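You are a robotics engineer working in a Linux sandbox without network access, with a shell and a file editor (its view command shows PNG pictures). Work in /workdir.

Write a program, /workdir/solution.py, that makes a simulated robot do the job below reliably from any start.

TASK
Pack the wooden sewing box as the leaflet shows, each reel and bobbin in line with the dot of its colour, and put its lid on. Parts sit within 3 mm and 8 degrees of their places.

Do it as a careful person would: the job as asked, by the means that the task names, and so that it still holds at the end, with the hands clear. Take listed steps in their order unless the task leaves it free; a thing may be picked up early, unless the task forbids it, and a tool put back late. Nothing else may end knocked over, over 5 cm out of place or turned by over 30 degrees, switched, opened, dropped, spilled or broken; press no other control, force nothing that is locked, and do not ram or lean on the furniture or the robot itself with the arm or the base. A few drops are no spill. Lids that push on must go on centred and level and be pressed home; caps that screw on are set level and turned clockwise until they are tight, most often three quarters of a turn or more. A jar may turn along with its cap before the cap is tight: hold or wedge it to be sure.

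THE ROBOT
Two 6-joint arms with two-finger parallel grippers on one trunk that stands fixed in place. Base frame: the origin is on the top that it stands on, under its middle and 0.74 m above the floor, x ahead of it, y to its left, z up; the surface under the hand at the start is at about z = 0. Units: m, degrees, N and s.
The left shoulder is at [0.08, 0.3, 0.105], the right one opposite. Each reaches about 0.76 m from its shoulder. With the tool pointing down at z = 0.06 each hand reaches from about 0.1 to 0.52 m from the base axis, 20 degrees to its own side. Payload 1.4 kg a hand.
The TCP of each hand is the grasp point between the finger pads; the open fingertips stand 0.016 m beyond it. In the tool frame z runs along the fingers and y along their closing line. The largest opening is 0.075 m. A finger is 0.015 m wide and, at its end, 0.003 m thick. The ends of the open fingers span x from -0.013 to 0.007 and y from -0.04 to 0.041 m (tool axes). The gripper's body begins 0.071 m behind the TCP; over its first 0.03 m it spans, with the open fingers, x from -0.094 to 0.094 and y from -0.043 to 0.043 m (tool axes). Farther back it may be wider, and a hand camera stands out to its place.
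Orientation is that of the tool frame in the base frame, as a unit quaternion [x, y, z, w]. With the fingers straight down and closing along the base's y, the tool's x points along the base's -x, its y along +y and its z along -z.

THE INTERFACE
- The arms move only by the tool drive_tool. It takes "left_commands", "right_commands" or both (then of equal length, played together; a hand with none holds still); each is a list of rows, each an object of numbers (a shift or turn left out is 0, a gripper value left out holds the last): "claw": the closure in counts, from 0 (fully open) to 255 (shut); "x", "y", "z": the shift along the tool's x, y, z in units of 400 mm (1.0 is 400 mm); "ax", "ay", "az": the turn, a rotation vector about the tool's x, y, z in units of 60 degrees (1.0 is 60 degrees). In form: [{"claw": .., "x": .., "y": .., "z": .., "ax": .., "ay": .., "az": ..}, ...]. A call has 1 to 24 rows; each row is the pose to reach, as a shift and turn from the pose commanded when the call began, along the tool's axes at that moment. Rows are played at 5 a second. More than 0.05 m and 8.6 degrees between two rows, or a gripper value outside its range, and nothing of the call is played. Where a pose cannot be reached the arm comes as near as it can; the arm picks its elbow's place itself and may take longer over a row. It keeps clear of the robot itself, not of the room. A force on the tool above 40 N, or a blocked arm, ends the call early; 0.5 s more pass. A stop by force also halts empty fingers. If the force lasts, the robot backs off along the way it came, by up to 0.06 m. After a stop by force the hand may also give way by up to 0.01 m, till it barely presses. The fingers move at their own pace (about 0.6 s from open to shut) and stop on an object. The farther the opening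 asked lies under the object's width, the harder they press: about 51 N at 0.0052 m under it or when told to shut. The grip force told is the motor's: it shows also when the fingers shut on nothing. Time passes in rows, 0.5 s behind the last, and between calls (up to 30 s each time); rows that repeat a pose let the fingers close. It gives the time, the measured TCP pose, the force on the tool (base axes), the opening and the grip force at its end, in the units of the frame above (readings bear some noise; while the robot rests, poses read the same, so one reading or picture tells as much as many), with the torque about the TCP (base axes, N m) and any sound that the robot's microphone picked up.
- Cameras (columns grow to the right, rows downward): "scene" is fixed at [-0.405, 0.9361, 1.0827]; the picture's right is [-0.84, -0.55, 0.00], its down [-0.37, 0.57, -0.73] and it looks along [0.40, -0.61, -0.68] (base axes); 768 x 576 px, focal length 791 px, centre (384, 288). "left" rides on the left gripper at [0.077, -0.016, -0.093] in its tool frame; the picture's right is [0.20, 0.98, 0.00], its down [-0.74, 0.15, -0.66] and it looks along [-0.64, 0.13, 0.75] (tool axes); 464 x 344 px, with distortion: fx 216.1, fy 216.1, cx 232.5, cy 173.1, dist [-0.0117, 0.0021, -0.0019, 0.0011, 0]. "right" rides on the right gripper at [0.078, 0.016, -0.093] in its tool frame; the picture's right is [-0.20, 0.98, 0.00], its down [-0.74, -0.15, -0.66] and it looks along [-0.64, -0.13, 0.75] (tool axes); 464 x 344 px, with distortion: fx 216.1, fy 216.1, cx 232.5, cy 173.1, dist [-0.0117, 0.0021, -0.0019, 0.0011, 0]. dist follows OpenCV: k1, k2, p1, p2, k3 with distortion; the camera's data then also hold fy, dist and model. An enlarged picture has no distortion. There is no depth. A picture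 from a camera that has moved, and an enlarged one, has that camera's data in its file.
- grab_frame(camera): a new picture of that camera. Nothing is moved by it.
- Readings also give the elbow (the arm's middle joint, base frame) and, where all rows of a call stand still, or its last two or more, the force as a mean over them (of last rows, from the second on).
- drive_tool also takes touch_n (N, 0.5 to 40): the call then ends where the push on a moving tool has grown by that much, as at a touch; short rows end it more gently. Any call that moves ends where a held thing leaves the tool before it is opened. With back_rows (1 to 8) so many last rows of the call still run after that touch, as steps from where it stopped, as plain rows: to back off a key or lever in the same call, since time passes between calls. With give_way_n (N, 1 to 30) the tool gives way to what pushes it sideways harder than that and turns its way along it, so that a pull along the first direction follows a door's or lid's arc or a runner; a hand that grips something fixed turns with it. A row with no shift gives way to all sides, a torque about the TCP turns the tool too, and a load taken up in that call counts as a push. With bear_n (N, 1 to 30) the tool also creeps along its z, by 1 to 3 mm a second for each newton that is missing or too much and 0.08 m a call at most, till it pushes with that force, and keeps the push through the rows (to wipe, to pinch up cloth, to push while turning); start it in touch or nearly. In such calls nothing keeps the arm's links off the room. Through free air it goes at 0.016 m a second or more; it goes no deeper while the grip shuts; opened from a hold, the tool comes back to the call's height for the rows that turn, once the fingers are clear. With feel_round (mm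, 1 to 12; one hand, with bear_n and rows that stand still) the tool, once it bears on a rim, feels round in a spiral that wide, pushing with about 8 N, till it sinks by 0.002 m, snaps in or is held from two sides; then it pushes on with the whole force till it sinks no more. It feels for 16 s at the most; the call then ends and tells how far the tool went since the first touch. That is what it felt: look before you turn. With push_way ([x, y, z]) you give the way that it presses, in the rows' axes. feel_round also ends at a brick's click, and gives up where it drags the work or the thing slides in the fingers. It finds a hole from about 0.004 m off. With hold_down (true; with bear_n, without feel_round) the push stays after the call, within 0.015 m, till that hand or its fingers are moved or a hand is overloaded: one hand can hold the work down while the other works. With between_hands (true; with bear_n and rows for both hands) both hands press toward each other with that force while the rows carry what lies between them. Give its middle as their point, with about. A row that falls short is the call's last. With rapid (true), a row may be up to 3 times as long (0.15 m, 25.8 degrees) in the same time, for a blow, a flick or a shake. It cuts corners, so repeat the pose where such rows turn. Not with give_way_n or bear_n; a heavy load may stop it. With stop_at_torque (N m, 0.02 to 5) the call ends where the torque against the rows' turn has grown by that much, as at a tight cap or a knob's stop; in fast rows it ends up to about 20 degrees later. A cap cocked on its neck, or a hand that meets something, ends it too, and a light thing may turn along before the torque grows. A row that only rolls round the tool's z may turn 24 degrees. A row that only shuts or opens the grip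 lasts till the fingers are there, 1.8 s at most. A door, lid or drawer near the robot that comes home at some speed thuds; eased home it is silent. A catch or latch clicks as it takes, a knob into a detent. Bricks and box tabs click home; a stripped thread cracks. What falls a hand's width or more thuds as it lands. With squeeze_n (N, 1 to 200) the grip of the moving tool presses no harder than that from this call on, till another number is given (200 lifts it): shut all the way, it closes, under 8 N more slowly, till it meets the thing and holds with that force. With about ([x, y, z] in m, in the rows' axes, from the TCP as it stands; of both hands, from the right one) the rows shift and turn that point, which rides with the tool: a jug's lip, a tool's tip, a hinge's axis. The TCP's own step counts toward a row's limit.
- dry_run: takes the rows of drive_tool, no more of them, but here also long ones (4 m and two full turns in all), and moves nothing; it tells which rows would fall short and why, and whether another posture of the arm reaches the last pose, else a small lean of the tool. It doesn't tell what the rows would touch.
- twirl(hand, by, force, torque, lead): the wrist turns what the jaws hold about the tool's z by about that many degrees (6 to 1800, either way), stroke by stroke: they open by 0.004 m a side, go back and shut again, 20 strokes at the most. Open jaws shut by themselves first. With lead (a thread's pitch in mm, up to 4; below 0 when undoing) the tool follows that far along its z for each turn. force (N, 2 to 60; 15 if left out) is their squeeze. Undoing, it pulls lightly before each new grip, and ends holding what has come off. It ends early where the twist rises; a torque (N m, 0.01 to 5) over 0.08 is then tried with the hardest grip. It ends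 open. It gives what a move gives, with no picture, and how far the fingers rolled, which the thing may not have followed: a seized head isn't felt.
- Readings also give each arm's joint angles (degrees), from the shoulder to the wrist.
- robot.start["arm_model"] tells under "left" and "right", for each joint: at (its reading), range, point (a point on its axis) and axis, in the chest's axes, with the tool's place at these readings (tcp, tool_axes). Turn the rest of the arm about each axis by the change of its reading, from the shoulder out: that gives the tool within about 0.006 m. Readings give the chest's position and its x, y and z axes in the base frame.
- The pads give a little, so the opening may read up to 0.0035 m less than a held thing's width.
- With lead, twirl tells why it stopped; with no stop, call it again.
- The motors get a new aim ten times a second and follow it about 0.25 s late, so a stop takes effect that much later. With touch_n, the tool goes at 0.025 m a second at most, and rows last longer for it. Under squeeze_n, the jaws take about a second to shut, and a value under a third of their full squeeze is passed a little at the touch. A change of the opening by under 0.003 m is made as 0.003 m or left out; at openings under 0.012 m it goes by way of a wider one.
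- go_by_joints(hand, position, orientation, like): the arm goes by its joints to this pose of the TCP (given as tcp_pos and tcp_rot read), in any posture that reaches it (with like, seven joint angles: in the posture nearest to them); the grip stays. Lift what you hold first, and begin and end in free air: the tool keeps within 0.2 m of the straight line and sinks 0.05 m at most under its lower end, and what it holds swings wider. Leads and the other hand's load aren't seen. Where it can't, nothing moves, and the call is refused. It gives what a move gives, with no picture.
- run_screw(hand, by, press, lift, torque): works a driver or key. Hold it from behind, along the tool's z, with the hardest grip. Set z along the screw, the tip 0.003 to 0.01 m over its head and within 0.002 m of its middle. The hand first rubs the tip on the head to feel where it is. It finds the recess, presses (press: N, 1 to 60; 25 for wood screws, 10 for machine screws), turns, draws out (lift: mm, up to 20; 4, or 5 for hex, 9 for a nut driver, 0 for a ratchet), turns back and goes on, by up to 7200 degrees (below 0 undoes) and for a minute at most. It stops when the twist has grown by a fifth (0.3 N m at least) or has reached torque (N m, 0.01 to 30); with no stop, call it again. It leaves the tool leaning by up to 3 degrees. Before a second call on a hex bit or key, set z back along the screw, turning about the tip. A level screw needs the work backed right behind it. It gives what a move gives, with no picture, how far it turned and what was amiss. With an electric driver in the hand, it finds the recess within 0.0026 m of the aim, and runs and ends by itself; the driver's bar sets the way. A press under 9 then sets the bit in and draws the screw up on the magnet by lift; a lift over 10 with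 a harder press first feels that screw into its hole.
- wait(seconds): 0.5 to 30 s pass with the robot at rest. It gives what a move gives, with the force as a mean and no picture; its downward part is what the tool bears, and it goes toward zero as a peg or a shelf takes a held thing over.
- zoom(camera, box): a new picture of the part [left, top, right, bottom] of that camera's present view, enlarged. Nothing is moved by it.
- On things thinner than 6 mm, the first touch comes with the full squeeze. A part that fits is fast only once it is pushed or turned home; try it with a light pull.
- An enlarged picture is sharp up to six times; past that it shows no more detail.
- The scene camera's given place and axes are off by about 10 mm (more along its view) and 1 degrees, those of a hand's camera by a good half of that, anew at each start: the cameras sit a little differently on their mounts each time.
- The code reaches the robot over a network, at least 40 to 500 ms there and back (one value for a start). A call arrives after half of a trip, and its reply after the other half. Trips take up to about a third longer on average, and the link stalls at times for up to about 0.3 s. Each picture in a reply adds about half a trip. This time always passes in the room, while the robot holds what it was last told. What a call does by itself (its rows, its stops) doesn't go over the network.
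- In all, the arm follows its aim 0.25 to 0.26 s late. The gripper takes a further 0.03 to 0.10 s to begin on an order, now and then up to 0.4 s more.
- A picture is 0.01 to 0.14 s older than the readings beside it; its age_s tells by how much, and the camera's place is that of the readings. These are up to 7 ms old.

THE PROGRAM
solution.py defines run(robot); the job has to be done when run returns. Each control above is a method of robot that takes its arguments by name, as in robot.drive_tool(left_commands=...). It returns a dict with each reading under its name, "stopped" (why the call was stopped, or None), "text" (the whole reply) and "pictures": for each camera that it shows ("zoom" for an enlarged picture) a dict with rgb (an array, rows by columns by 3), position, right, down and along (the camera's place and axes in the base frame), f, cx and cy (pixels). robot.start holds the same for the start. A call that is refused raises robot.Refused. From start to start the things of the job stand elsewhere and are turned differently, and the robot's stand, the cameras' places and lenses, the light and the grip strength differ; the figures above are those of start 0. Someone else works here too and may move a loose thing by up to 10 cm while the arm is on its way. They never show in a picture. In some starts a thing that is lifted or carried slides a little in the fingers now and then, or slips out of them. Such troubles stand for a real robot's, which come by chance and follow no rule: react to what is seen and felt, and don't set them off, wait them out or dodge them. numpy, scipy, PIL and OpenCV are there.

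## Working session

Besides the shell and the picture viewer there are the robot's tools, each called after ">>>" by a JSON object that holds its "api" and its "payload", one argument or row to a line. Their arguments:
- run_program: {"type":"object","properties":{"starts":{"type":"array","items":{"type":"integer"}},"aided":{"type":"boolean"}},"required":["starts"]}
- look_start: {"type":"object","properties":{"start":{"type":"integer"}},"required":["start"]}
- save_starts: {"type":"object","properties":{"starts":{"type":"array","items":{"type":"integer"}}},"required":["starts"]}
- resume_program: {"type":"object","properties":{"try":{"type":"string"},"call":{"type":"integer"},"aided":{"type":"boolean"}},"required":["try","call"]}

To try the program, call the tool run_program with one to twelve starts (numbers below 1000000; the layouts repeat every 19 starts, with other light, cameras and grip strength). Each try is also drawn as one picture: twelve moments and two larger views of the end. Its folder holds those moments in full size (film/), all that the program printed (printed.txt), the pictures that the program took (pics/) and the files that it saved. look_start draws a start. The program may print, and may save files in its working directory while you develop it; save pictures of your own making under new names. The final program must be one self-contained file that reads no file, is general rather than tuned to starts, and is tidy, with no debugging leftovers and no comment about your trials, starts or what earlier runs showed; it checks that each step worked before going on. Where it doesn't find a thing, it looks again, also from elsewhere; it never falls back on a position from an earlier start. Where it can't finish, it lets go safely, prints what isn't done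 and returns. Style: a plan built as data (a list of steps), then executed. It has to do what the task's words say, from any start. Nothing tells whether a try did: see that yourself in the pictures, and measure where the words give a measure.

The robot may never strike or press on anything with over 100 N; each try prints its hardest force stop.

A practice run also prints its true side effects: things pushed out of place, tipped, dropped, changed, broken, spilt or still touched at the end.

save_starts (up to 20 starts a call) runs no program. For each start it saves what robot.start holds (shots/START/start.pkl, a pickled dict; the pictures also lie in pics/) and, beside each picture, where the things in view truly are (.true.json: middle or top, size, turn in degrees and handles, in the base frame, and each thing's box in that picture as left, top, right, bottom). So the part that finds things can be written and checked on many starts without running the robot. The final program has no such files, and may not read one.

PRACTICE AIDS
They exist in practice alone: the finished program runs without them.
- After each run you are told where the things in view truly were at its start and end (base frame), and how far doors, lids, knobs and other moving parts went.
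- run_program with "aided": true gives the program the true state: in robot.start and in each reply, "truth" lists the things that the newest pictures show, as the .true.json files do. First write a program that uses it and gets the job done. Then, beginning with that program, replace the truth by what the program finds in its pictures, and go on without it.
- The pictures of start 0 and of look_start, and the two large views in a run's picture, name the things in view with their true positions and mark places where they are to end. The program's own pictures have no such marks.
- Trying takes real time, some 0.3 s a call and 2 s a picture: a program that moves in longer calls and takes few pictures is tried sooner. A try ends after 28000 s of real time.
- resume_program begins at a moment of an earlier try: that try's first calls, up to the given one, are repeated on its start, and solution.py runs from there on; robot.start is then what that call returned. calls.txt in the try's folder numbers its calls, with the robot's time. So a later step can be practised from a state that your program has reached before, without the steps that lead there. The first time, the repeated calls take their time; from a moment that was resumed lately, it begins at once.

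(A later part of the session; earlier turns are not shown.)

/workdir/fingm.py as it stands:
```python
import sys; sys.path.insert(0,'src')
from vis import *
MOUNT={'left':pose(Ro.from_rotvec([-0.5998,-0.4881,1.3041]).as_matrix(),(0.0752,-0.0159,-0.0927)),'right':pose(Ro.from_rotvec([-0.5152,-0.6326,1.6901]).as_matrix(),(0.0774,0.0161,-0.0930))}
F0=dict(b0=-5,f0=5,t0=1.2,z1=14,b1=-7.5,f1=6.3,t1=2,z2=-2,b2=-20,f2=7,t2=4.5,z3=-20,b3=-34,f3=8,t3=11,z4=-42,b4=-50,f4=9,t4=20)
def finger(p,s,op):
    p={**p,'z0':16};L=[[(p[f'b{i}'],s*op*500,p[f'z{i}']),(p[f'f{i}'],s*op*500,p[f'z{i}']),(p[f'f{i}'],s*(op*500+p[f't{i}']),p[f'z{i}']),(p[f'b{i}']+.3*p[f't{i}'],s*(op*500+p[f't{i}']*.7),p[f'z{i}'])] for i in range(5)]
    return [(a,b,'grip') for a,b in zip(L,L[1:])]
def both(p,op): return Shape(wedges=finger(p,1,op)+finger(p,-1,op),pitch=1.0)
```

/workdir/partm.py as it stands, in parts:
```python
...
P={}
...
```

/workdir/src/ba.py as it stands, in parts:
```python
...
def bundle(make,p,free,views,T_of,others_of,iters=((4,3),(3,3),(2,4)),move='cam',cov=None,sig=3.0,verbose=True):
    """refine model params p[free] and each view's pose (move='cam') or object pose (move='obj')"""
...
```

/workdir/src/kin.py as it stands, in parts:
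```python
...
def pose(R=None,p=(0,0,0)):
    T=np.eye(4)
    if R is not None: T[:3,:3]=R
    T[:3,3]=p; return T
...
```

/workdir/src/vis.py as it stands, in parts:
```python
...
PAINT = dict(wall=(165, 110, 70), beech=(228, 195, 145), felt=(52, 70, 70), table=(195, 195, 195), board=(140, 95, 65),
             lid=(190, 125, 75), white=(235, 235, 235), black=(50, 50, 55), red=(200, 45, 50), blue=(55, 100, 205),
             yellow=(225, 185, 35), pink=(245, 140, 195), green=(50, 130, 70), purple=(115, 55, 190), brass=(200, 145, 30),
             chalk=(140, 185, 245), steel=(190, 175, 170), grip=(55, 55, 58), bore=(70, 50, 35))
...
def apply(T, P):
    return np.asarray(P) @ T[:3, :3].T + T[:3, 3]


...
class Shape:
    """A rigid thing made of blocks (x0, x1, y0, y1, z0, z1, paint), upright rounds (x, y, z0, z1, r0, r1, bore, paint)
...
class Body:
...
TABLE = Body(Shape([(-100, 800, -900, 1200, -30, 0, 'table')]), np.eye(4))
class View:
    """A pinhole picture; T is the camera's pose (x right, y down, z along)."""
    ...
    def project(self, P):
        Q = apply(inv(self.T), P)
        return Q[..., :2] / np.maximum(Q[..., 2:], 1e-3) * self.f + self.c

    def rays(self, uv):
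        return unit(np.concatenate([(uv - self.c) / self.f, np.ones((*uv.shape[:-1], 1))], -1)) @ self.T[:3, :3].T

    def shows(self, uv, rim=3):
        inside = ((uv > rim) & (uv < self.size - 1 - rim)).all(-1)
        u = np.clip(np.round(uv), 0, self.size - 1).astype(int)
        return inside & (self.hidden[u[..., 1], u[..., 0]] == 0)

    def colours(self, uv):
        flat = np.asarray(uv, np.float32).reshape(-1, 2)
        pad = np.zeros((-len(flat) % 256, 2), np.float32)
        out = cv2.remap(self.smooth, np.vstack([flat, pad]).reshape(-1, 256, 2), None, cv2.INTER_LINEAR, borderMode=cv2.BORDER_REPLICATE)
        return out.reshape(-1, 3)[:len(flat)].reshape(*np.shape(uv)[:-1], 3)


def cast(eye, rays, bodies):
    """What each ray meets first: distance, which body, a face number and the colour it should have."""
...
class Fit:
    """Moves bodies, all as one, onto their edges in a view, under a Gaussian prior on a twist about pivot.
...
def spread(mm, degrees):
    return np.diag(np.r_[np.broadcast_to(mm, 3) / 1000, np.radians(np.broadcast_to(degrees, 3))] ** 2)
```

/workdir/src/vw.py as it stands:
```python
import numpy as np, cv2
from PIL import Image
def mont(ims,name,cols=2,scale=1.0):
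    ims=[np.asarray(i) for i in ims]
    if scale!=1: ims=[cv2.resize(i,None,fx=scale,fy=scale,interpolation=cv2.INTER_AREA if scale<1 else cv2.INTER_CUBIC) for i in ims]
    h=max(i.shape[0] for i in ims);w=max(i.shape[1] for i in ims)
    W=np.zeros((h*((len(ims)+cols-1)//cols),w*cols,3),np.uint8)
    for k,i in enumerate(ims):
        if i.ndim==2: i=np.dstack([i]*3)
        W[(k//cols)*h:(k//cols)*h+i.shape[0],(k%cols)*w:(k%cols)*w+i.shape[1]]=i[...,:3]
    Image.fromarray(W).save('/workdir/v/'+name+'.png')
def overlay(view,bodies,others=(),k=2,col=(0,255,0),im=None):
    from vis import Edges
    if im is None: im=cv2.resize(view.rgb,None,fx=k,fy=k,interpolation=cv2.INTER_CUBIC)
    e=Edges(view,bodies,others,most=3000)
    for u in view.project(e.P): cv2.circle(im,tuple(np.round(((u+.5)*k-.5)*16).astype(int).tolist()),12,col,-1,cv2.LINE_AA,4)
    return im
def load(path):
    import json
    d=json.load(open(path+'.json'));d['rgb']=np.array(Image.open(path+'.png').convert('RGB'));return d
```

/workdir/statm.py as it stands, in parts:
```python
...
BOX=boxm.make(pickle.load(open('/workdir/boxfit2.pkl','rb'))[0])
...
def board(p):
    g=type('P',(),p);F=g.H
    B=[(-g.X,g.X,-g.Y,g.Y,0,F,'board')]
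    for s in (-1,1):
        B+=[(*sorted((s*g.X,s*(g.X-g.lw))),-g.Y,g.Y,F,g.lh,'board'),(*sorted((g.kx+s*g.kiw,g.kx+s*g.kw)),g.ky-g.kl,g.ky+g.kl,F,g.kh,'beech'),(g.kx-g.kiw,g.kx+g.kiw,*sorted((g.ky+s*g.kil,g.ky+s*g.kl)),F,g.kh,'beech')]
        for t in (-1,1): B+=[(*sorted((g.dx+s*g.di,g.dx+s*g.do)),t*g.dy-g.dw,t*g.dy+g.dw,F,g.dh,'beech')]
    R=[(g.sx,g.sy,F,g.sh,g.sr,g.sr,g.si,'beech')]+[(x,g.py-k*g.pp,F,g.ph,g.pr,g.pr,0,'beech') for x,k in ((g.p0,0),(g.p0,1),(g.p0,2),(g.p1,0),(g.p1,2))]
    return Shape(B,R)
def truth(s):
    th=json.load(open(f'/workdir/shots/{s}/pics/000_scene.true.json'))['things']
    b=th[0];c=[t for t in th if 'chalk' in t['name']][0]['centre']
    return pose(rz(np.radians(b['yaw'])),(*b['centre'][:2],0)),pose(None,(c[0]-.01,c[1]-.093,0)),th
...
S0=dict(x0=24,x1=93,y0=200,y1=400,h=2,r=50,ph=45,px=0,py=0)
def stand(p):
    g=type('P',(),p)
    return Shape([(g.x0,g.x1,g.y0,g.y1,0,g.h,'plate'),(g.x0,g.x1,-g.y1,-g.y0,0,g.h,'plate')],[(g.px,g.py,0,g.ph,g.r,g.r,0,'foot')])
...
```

View /workdir/v/a.png

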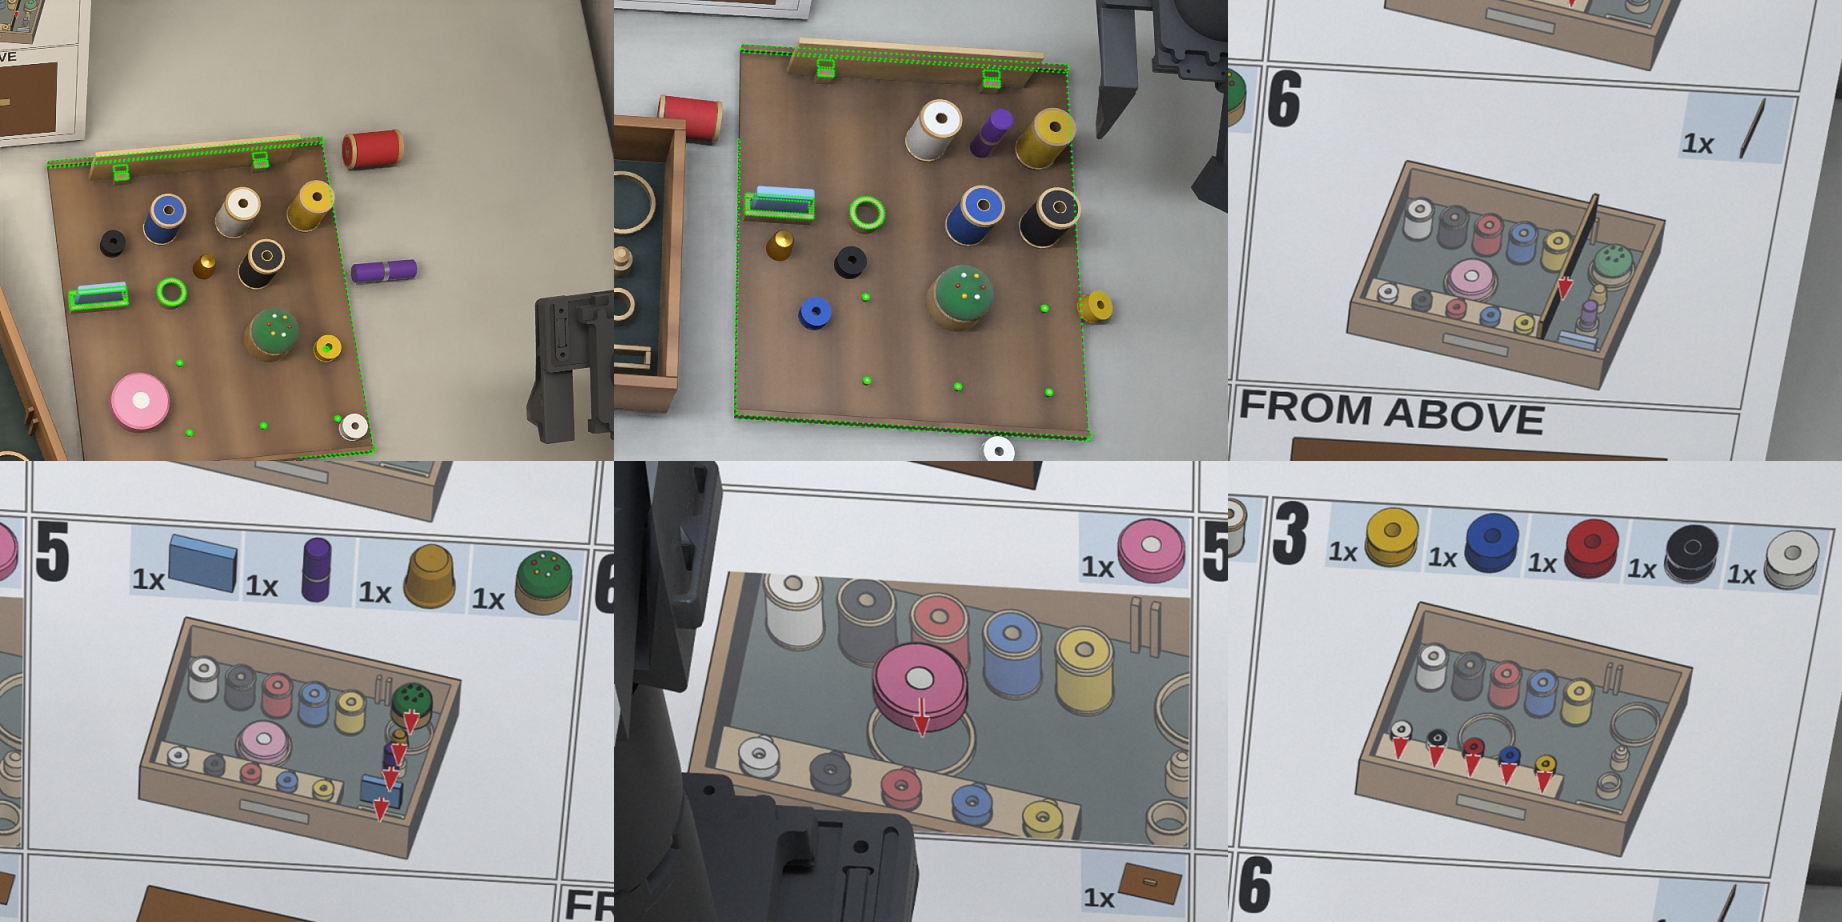

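```bash
cd /workdir && cat > t.py <<'E'
from statm import *
from vw import *
from ba import bundle
from scipy.optimize import least_squares
cam=pickle.load(open('truecam.pkl','rb'))
V={}
for s in (0,13,1,2,4,7):
    o=pickle.load(open(f'runs/006_start{s}/survey.pkl','rb'));V[s]=View(o['scene']['pic']);V[s].T=cam[s].copy()
def tri(obs):
    return least_squares(lambda X:np.ravel([V[s].project(apply(truth(s)[1],X))-np.array(u)/.85 for s,u in obs]),[.2,.2,.1]).x*1000
print('TL',tri([(0,(20,167)),(13,(238,-6))]),'TR',tri([(0,(163,73)),(13,(447,41))]),'BL',tri([(0,(108,283)),(13,(208,138))]),'BR',tri([(0,(228,203)),(13,(398,211))]))
p=S0
views=[];
for s in (0,13,1,2,4):
    o=pickle.load(open(f'runs/006_start{s}/survey.pkl','rb'));v=View(o['near']['pic']);v.T=cam[s].copy();views.append(v)
for s in range(19):
    v=View(load(f'shots/{s}/pics/000_scene'));v.T=cam[s].copy();views.append(v)
p=bundle(stand,p,['x0','x1','y0','y1','r','ph','px','py'],views,[np.eye(4)]*len(views),lambda i:[TABLE],iters=((6,3),(4,3),(2,3)),cov=spread(.7,.1))
ims=[overlay(views[i],[Body(stand(p),np.eye(4))],[TABLE],k=1) for i in (0,1,2)]
for s in (0,13,7,10,14,18):
    v=View(load(f'shots/{s}/pics/000_scene'));v.T=cam[s].copy();im=v.rgb.copy()
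    for z in np.arange(0,1.01,.1):
        for k,c in((0,(255,0,0)),(.3,(0,255,0))):
            cv2.circle(im,tuple(v.project(np.array([-k*z,0,z])).astype(int).tolist()),3,c,-1)
    ims.append(im)
mont(ims,'a',3,.8)
E
python t.py
```

```text
TL [320.21245357 534.33572478 254.86373499] TR [320.90540285 116.2299505  267.12726382] BL [163.55392873 530.77546782  12.04006939] BR [185.44102756 123.73001245 -34.97229997]
6 score 0.616 0.39 step 0.083
4 score 0.636 0.42 step 0.034
2 score 0.647 0.46 step 0.015
x0=24.15(±0.15), x1=94.31(±0.15), y0=201.05, y1=400.37, r=49.99, ph=44.07, px=-0.78(±0.15), py=-0.02
```

View /workdir/v/a.png

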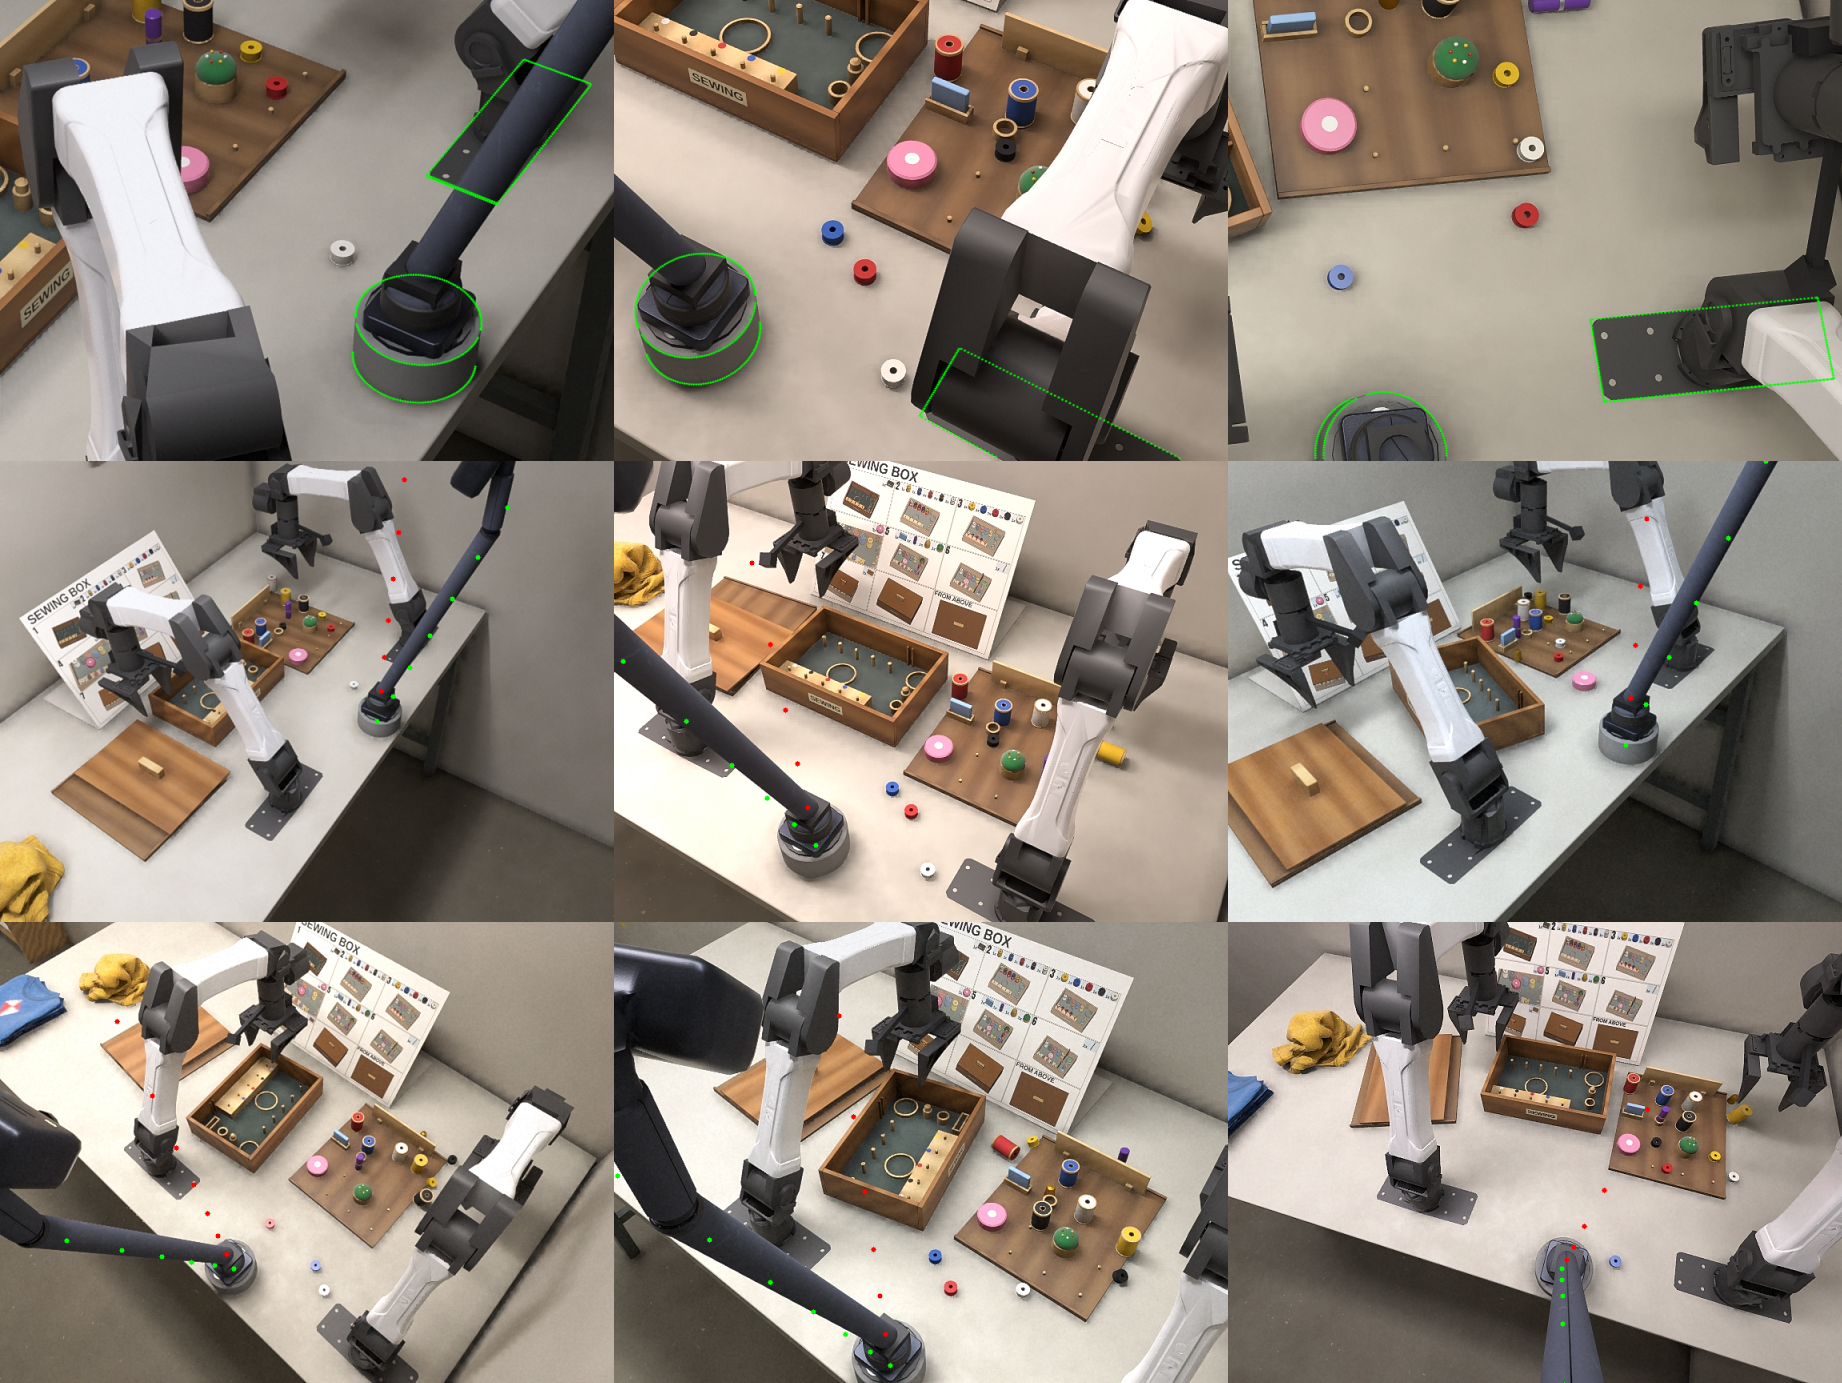

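```bash
cd /workdir && cat > t.py <<'E'
from statm import *
from partm import *
import partm
from vw import *
import glob
cam=pickle.load(open('truecam.pkl','rb'));BP=pickle.load(open('boardfit.pkl','rb'));BP.update(dx=122,di=3.2,do=9)
COL=['white','black','red','blue','yellow']
def white(rgb):
    p=rgb[::4,::4].reshape(-1,3).astype(float);p=p[(p.max(1)<250)&(p.min(1)>90)];g=np.ones(3)
    for lim in (.25,.12,.08):
        q=p*g;m=np.median(p[np.ptp(q,axis=1)<lim*q.max(1)],0);g=m.mean()/m
    return g
P['cushion'].update(h=22,zc=21,rz=19,r=19.3)
def bodies_of(th):
    n={};out=[]
    for t in th:
        k=[k for k in P if k in t['name']]
        if not k: continue
        k=k[0];n[k]=n.get(k,-1)+1
        H={'reel':44,'bobbin':12,'tape':18,'cushion':40,'tube':52,'thimble':22,'chalk':40}[k]/1e3
        R=rz(np.radians(t['yaw']))
        if t['tilt']>60: R=R@rx(np.pi/2)
        b=Body(getattr(partm,k)(P[k],COL[n[k]%5]),pose(R,t['centre']-R@(0,0,H/2)));b.k=k;b.ok=not 5<t['tilt']<60;out.append(b)
    return out
stats={}
inv_paint={tuple(v):k for k,v in PAINT.items()}
def collect(v,g,bs,oth):
    for i,b in enumerate(bs):
        if not b.ok: continue
        uv=v.project(b.centre)
        if not v.shows(uv,20): continue
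        rest=[x for x in bs if x is not b]+oth
        f=Fit(v,[b],rest,b.centre,spread(2,1))
        if f.score<.4: continue
        bb=Body(b.shape,f.motion@b.T);r=v.f*b.shape.radius/np.linalg.norm(b.centre-v.T[:3,3])
        U=v.project(bb.centre)+r*np.random.uniform(-1,1,(500,2));U=U[v.shows(U)]
        res=[cast(v.T[:3,3],v.rays(U+d),[bb]+rest) for d in([0,0],[2,0],[-2,0],[0,2],[0,-2])]
        good=np.all([(x[1]==0)&(x[2]==res[0][2]) for x in res],0)
        C=v.colours(U[good])*g;face=res[0][2][good]%1000
        ref=np.percentile((v.rgb[::8,::8]*g).max(2),90)
        for fc in np.unique(face):
            c=C[face==fc]
            if len(c)<4: continue
            hsv=cv2.cvtColor(np.median(c,0).astype(np.float32)[None,None]/np.float32(ref),cv2.COLOR_RGB2HSV)[0,0]
            stats.setdefault((b.k,inv_paint[tuple(int(x) for x in b.shape.paint[fc//4])],['side','bore','cap'][fc%4] if b.k!='chalk' else 'x'),[]).append(hsv)
for s in (0,1,2,4,7,13):
    o=pickle.load(open(f'runs/006_start{s}/survey.pkl','rb'));Tb,Tp,th=truth(s);bs=bodies_of(th);oth=[Body(board(BP),Tp),Body(BOX,Tb),TABLE]
    print(s,[white(o[k]['pic']['rgb']).round(2).tolist() for k in('scene','far','near')],[white(o[k]['pic']['rgb']).round(2).tolist() for k in('rightpark','right0','right1')],[white(o[k]['pic']['rgb']).round(2).tolist() for k in('left0','left2')])
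    for k in ('far','near','right1','right2','right0','left2'):
        v=View(o[k]['pic'])
        if k in('far','near'): v.T=cam[s].copy()
        else:
            for rep in range(2):
                f=Fit(v,oth[:2],[TABLE],v.T[:3,3],spread(12,3) if rep==0 else spread(4,1));v.T=inv(f.motion)@v.T
            if f.score<.25: continue
        collect(v,white(v.rgb),bs,oth)
for s in range(19):
    v=View(load(f'shots/{s}/pics/000_scene'));v.T=cam[s].copy();Tb,Tp,th=truth(s);collect(v,white(v.rgb),bodies_of(th),[Body(board(BP),Tp),Body(BOX,Tb),TABLE])
for k in sorted(stats,key=lambda k:(k[1],k[0])):
    a=np.array(stats[k])
    if k[1] in('red','pink'): a[:,0]=(a[:,0]-180)%360+180
    q=np.percentile(a,[2,15,50,85,98],axis=0);print(k,len(a),'h',q[:,0].round(),'s',q[:,1].round(2),'v',q[:,2].round(2))
E
python t.py
```

```text
0 [[0.95, 1.0, 1.05], [0.97, 0.99, 1.04], [0.97, 1.0, 1.04]] [[0.94, 0.99, 1.07], [0.94, 1.0, 1.07], [0.94, 1.0, 1.07]] [[0.96, 0.99, 1.05], [0.96, 0.99, 1.06]]Traceback (most recent call last):
  File "/workdir/t.py", line 56, in <module>
    collect(v,white(v.rgb),bs,oth)
    ~~~~~~~^^^^^^^^^^^^^^^^^^^^^^^
  File "/workdir/t.py", line 39, in collect
    C=v.colours(U[good])*g;face=res[0][2][good]%1000
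      ~~~~~~~~~^^^^^^^^^
  File "/workdir/src/vis.py", line 161, in colours
    out = cv2.remap(self.smooth, np.vstack([flat, pad]).reshape(-1, 256, 2), None, cv2.INTER_LINEAR, borderMode=cv2.BORDER_REPLICATE)
cv2.error: OpenCV(4.12.0) /io/opencv/modules/imgproc/src/imgwarp.cpp:1703: error: (-215:Assertion failed) !_map1.empty() in function 'remap'
```

```bash
cd /workdir && sed -i 's/pad = np.zeros((-len(flat) % 256, 2), np.float32)/pad = np.zeros((256 - len(flat) % 256, 2), np.float32)/' src/vis.py && python t.py && cp t.py colstats.py
```

```text
0 [[0.95, 1.0, 1.05], [0.97, 0.99, 1.04], [0.97, 1.0, 1.04]] [[0.94, 0.99, 1.07], [0.94, 1.0, 1.07], [0.94, 1.0, 1.07]] [[0.96, 0.99, 1.05], [0.96, 0.99, 1.06]]
1 [[0.94, 0.98, 1.08], [0.94, 0.98, 1.09], [0.94, 0.98, 1.09]] [[0.94, 0.98, 1.1], [0.94, 0.98, 1.09], [0.94, 0.98, 1.09]] [[0.99, 0.98, 1.03], [0.99, 0.98, 1.04]]
2 [[0.95, 1.0, 1.05], [0.95, 0.99, 1.06], [0.95, 1.0, 1.06]] [[0.9, 1.01, 1.11], [0.91, 1.01, 1.11], [0.91, 1.0, 1.11]] [[0.92, 1.01, 1.09], [0.91, 1.01, 1.1]]
4 [[0.92, 1.01, 1.09], [0.92, 1.01, 1.08], [0.92, 1.01, 1.08]] [[0.96, 0.99, 1.05], [0.96, 0.99, 1.05], [0.96, 0.99, 1.05]] [[0.97, 1.0, 1.04], [0.95, 0.99, 1.06]]
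7 [[1.0, 0.99, 1.01], [1.0, 0.99, 1.0], [1.0, 0.99, 1.01]] [[0.92, 1.0, 1.1], [0.93, 1.0, 1.09], [0.93, 1.0, 1.09]] [[0.94, 1.0, 1.07], [0.94, 1.0, 1.07]]
13 [[0.91, 1.0, 1.1], [0.92, 1.0, 1.09], [0.92, 1.0, 1.09]] [[0.94, 1.0, 1.07], [0.95, 1.0, 1.06], [0.94, 0.99, 1.07]] [[0.94, 1.0, 1.07], [0.94, 1.0, 1.07]]
('cushion', 'beech', 'side') 39 h [29. 31. 32. 33. 35.] s [0.38 0.42 0.45 0.55 0.58] v [0.27 0.35 0.47 0.56 0.66]
('bobbin', 'black', 'cap') 34 h [230. 235. 247. 259. 297.] s [0.06 0.07 0.08 0.1  0.12] v [0.17 0.19 0.23 0.29 0.46]
('bobbin', 'black', 'side') 9 h [ 10.  18.  21. 181. 301.] s [0.08 0.1  0.39 0.52 0.61] v [0.05 0.06 0.09 0.12 0.16]
('reel', 'black', 'side') 44 h [  1.  13. 291. 340. 354.] s [0.02 0.06 0.08 0.13 0.27] v [0.09 0.11 0.13 0.16 0.19]
('reel', 'black', 'cap') 34 h [  1.  26. 246. 327. 347.] s [0.01 0.03 0.06 0.09 0.1 ] v [0.21 0.24 0.28 0.35 0.36]
('reel', 'black', 'bore') 1 h [35. 35. 35. 35. 35.] s [0.4 0.4 0.4 0.4 0.4] v [0.29 0.29 0.29 0.29 0.29]
('bobbin', 'blue', 'side') 10 h [ 42.  43. 134. 224. 228.] s [0.59 0.61 0.75 0.82 0.9 ] v [0.2  0.25 0.36 0.44 0.46]
('bobbin', 'blue', 'cap') 37 h [ 48. 121. 223. 224. 226.] s [0.18 0.44 0.64 0.73 0.82] v [0.79 0.84 0.92 1.07 1.19]
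('bobbin', 'blue', 'bore') 1 h [233. 233. 233. 233. 233.] s [0.9 0.9 0.9 0.9 0.9] v [0.11 0.11 0.11 0.11 0.11]
('reel', 'blue', 'side') 44 h [222. 223. 224. 225. 226.] s [0.53 0.58 0.63 0.65 0.67] v [0.22 0.27 0.39 0.5  0.55]
('reel', 'blue', 'cap') 35 h [220. 223. 224. 225. 226.] s [0.52 0.56 0.62 0.65 0.66] v [0.69 0.78 0.88 0.99 1.08]
('reel', 'blue', 'bore') 2 h [32. 32. 33. 33. 33.] s [0.49 0.53 0.63 0.74 0.78] v [0.13 0.16 0.22 0.29 0.31]
('thimble', 'brass', 'side') 23 h [34. 36. 40. 41. 46.] s [0.58 0.74 0.8  0.87 0.93] v [0.35 0.42 0.48 0.63 0.74]
('chalk', 'chalk', 'x') 77 h [ 19. 209. 216. 220. 229.] s [0.07 0.25 0.32 0.35 0.38] v [0.2  0.39 0.52 1.1  1.39]
('thimble', 'gold', 'side') 20 h [37. 41. 44. 49. 53.] s [0.35 0.58 0.64 0.73 0.82] v [0.39 0.62 0.75 0.93 1.  ]
('cushion', 'green', 'side') 70 h [114. 132. 137. 139. 140.] s [0.34 0.42 0.5  0.54 0.56] v [0.29 0.43 0.56 0.65 0.71]
('tape', 'pink', 'side') 21 h [333. 336. 345. 355. 356.] s [0.35 0.38 0.43 0.49 0.5 ] v [0.32 0.35 0.52 0.63 0.72]
('tape', 'pink', 'cap') 35 h [228. 281. 317. 326. 329.] s [0.11 0.18 0.26 0.34 0.38] v [0.91 0.98 1.05 1.18 1.3 ]
('tube', 'purple', 'side') 82 h [221. 263. 271. 279. 302.] s [0.09 0.49 0.57 0.61 0.63] v [0.2  0.26 0.39 0.57 0.88]
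('tube', 'purple', 'cap') 31 h [244. 262. 263. 264. 264.] s [0.28 0.57 0.6  0.61 0.63] v [0.53 0.71 0.8  0.91 0.95]
('bobbin', 'red', 'side') 12 h [359. 359. 361. 362. 362.] s [0.68 0.71 0.72 0.77 0.87] v [0.28 0.31 0.35 0.42 0.49]
('bobbin', 'red', 'cap') 36 h [336. 357. 358. 359. 359.] s [0.2  0.48 0.66 0.72 0.74] v [0.66 0.79 0.87 0.97 1.09]
('bobbin', 'red', 'bore') 2 h [361. 361. 362. 363. 363.] s [0.83 0.84 0.89 0.94 0.95] v [0.12 0.14 0.2  0.25 0.27]
('reel', 'red', 'side') 44 h [358. 359. 360. 363. 365.] s [0.59 0.67 0.7  0.76 0.79] v [0.25 0.33 0.4  0.6  0.86]
('reel', 'red', 'cap') 30 h [358. 358. 360. 362. 368.] s [0.27 0.58 0.62 0.65 0.65] v [0.42 0.77 0.86 1.01 1.11]
('reel', 'red', 'bore') 1 h [391. 391. 391. 391. 391.] s [0.55 0.55 0.55 0.55 0.55] v [0.24 0.24 0.24 0.24 0.24]
('bobbin', 'white', 'side') 11 h [ 12.  20.  31. 191. 344.] s [0.03 0.04 0.08 0.16 0.23] v [0.33 0.4  0.49 0.6  0.67]
('bobbin', 'white', 'cap') 37 h [142. 209. 217. 225. 235.] s [0.01 0.03 0.08 0.13 0.16] v [0.98 1.06 1.11 1.2  1.27]
('bobbin', 'white', 'bore') 4 h [17. 19. 23. 35. 42.] s [0.05 0.05 0.05 0.07 0.07] v [0.3  0.32 0.39 0.46 0.48]
('reel', 'white', 'side') 43 h [  5.  11.  22. 244. 356.] s [0.02 0.03 0.06 0.17 0.23] v [0.41 0.47 0.56 0.72 0.79]
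('reel', 'white', 'cap') 31 h [ 63. 202. 214. 232. 315.] s [0.   0.02 0.04 0.14 0.15] v [0.87 0.99 1.08 1.2  1.34]
('tape', 'white', 'cap') 26 h [111. 208. 220. 236. 264.] s [0.02 0.03 0.08 0.11 0.16] v [1.02 1.05 1.13 1.26 1.41]
('bobbin', 'yellow', 'bore') 4 h [42. 42. 43. 44. 44.] s [0.79 0.81 0.84 0.89 0.92] v [0.39 0.4  0.41 0.45 0.47]
('bobbin', 'yellow', 'cap') 27 h [47. 48. 49. 58. 66.] s [0.47 0.58 0.73 0.79 0.79] v [0.87 0.95 1.02 1.14 1.19]
('bobbin', 'yellow', 'side') 5 h [39. 40. 43. 44. 45.] s [0.85 0.86 0.9  0.95 0.96] v [0.31 0.34 0.44 0.46 0.47]
('reel', 'yellow', 'side') 26 h [41. 43. 44. 47. 56.] s [0.67 0.74 0.77 0.81 0.86] v [0.4  0.47 0.61 0.85 1.01]
('reel', 'yellow', 'cap') 13 h [47. 47. 49. 57. 60.] s [0.46 0.57 0.68 0.71 0.74] v [0.82 0.93 1.03 1.2  1.27]
('reel', 'yellow', 'bore') 1 h [30. 30. 30. 30. 30.] s [0.58 0.58 0.58 0.58 0.58] v [0.29 0.29 0.29 0.29 0.29]
```

```bash
cd /workdir && cat > t.py <<'E'
from fingm import *
from vw import *
import pickle
o=pickle.load(open('runs/005_start5/grip.pkl','rb'))
p,Ts=pickle.load(open('boxfit2.pkl','rb'));fp=pickle.load(open('fing.pkl','rb'))[0]
ims=[]
for k in [('side',-90,0),('side',90,0),('side',0,0),('side',90,255)]:
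    T,pic=o[k];v=View(pic);v.T=Ts[30].copy();op=.075*(k[2]==0)
    for rep in range(3):
        f=Fit(v,[Body(both(fp,op),T)],[Body(Shape([(-100,800,-900,1200,-30,0,'board')]),np.eye(4))],T[:3,3],spread(6,1.5) if rep==0 else spread(2,1));T=f.motion@T
    print(f.score,f.twist)
    # rectify to the tool plane nearest the camera
    eye=apply(inv(T),v.T[:3,3]);res=.00025
    if k[1]:
        A,B=np.meshgrid(np.arange(-.11,.11,res),np.arange(-.13,.03,res));y=np.sign(eye[1])*(op/2+.006)
        P=np.dstack([A,np.full_like(A,y),B])
    else:
        A,B=np.meshgrid(np.arange(-.11,.11,res),np.arange(-.13,.03,res));P=np.dstack([np.full_like(A,-.085),A,B])
    print(eye)
    im=cv2.remap(v.rgb,v.project(apply(T,P)).astype(np.float32),None,cv2.INTER_CUBIC);im=np.clip(im*1.5,0,255).astype(np.uint8)
    for a in np.arange(-100,101,20): cv2.line(im,(int((a+110)*4),0),(int((a+110)*4),999),(255,0,0) if a==0 else (0,200,0),1)
    for a in np.arange(-120,21,20): cv2.line(im,(0,int((a+130)*4)),(999,int((a+130)*4)),(255,0,0) if a==0 else (0,200,0),1)
    ims.append(im)
mont(ims,'a',2,1)
E
python t.py
```

```text
0.4074074074074074 [ 5.09576983e-05 -1.77676033e-04  7.78682681e-05  6.12699497e-03
  2.90556427e-03  9.40316234e-04]
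[ 0.15523455 -0.65958991 -0.38704257]
0.3346774193548387 [ 3.08078115e-04  5.46818666e-05  2.65283269e-04  1.94547189e-03
 -5.31624910e-03  3.01238708e-03]
[-0.17995333  0.67113188 -0.39755618]
0.3543046357615894 [ 4.39053273e-05 -1.99680361e-05 -1.33291764e-04 -1.18405329e-04
 -1.92508598e-04  3.45713998e-05]
[-0.71987187 -0.18088107 -0.379286  ]
0.4870689655172414 [ 5.24247926e-05 -1.25907603e-05  3.36829512e-05 -1.00918537e-03
 -2.60607381e-03  1.40693432e-04]
[-0.1899447   0.68206629 -0.3752169 ]
```

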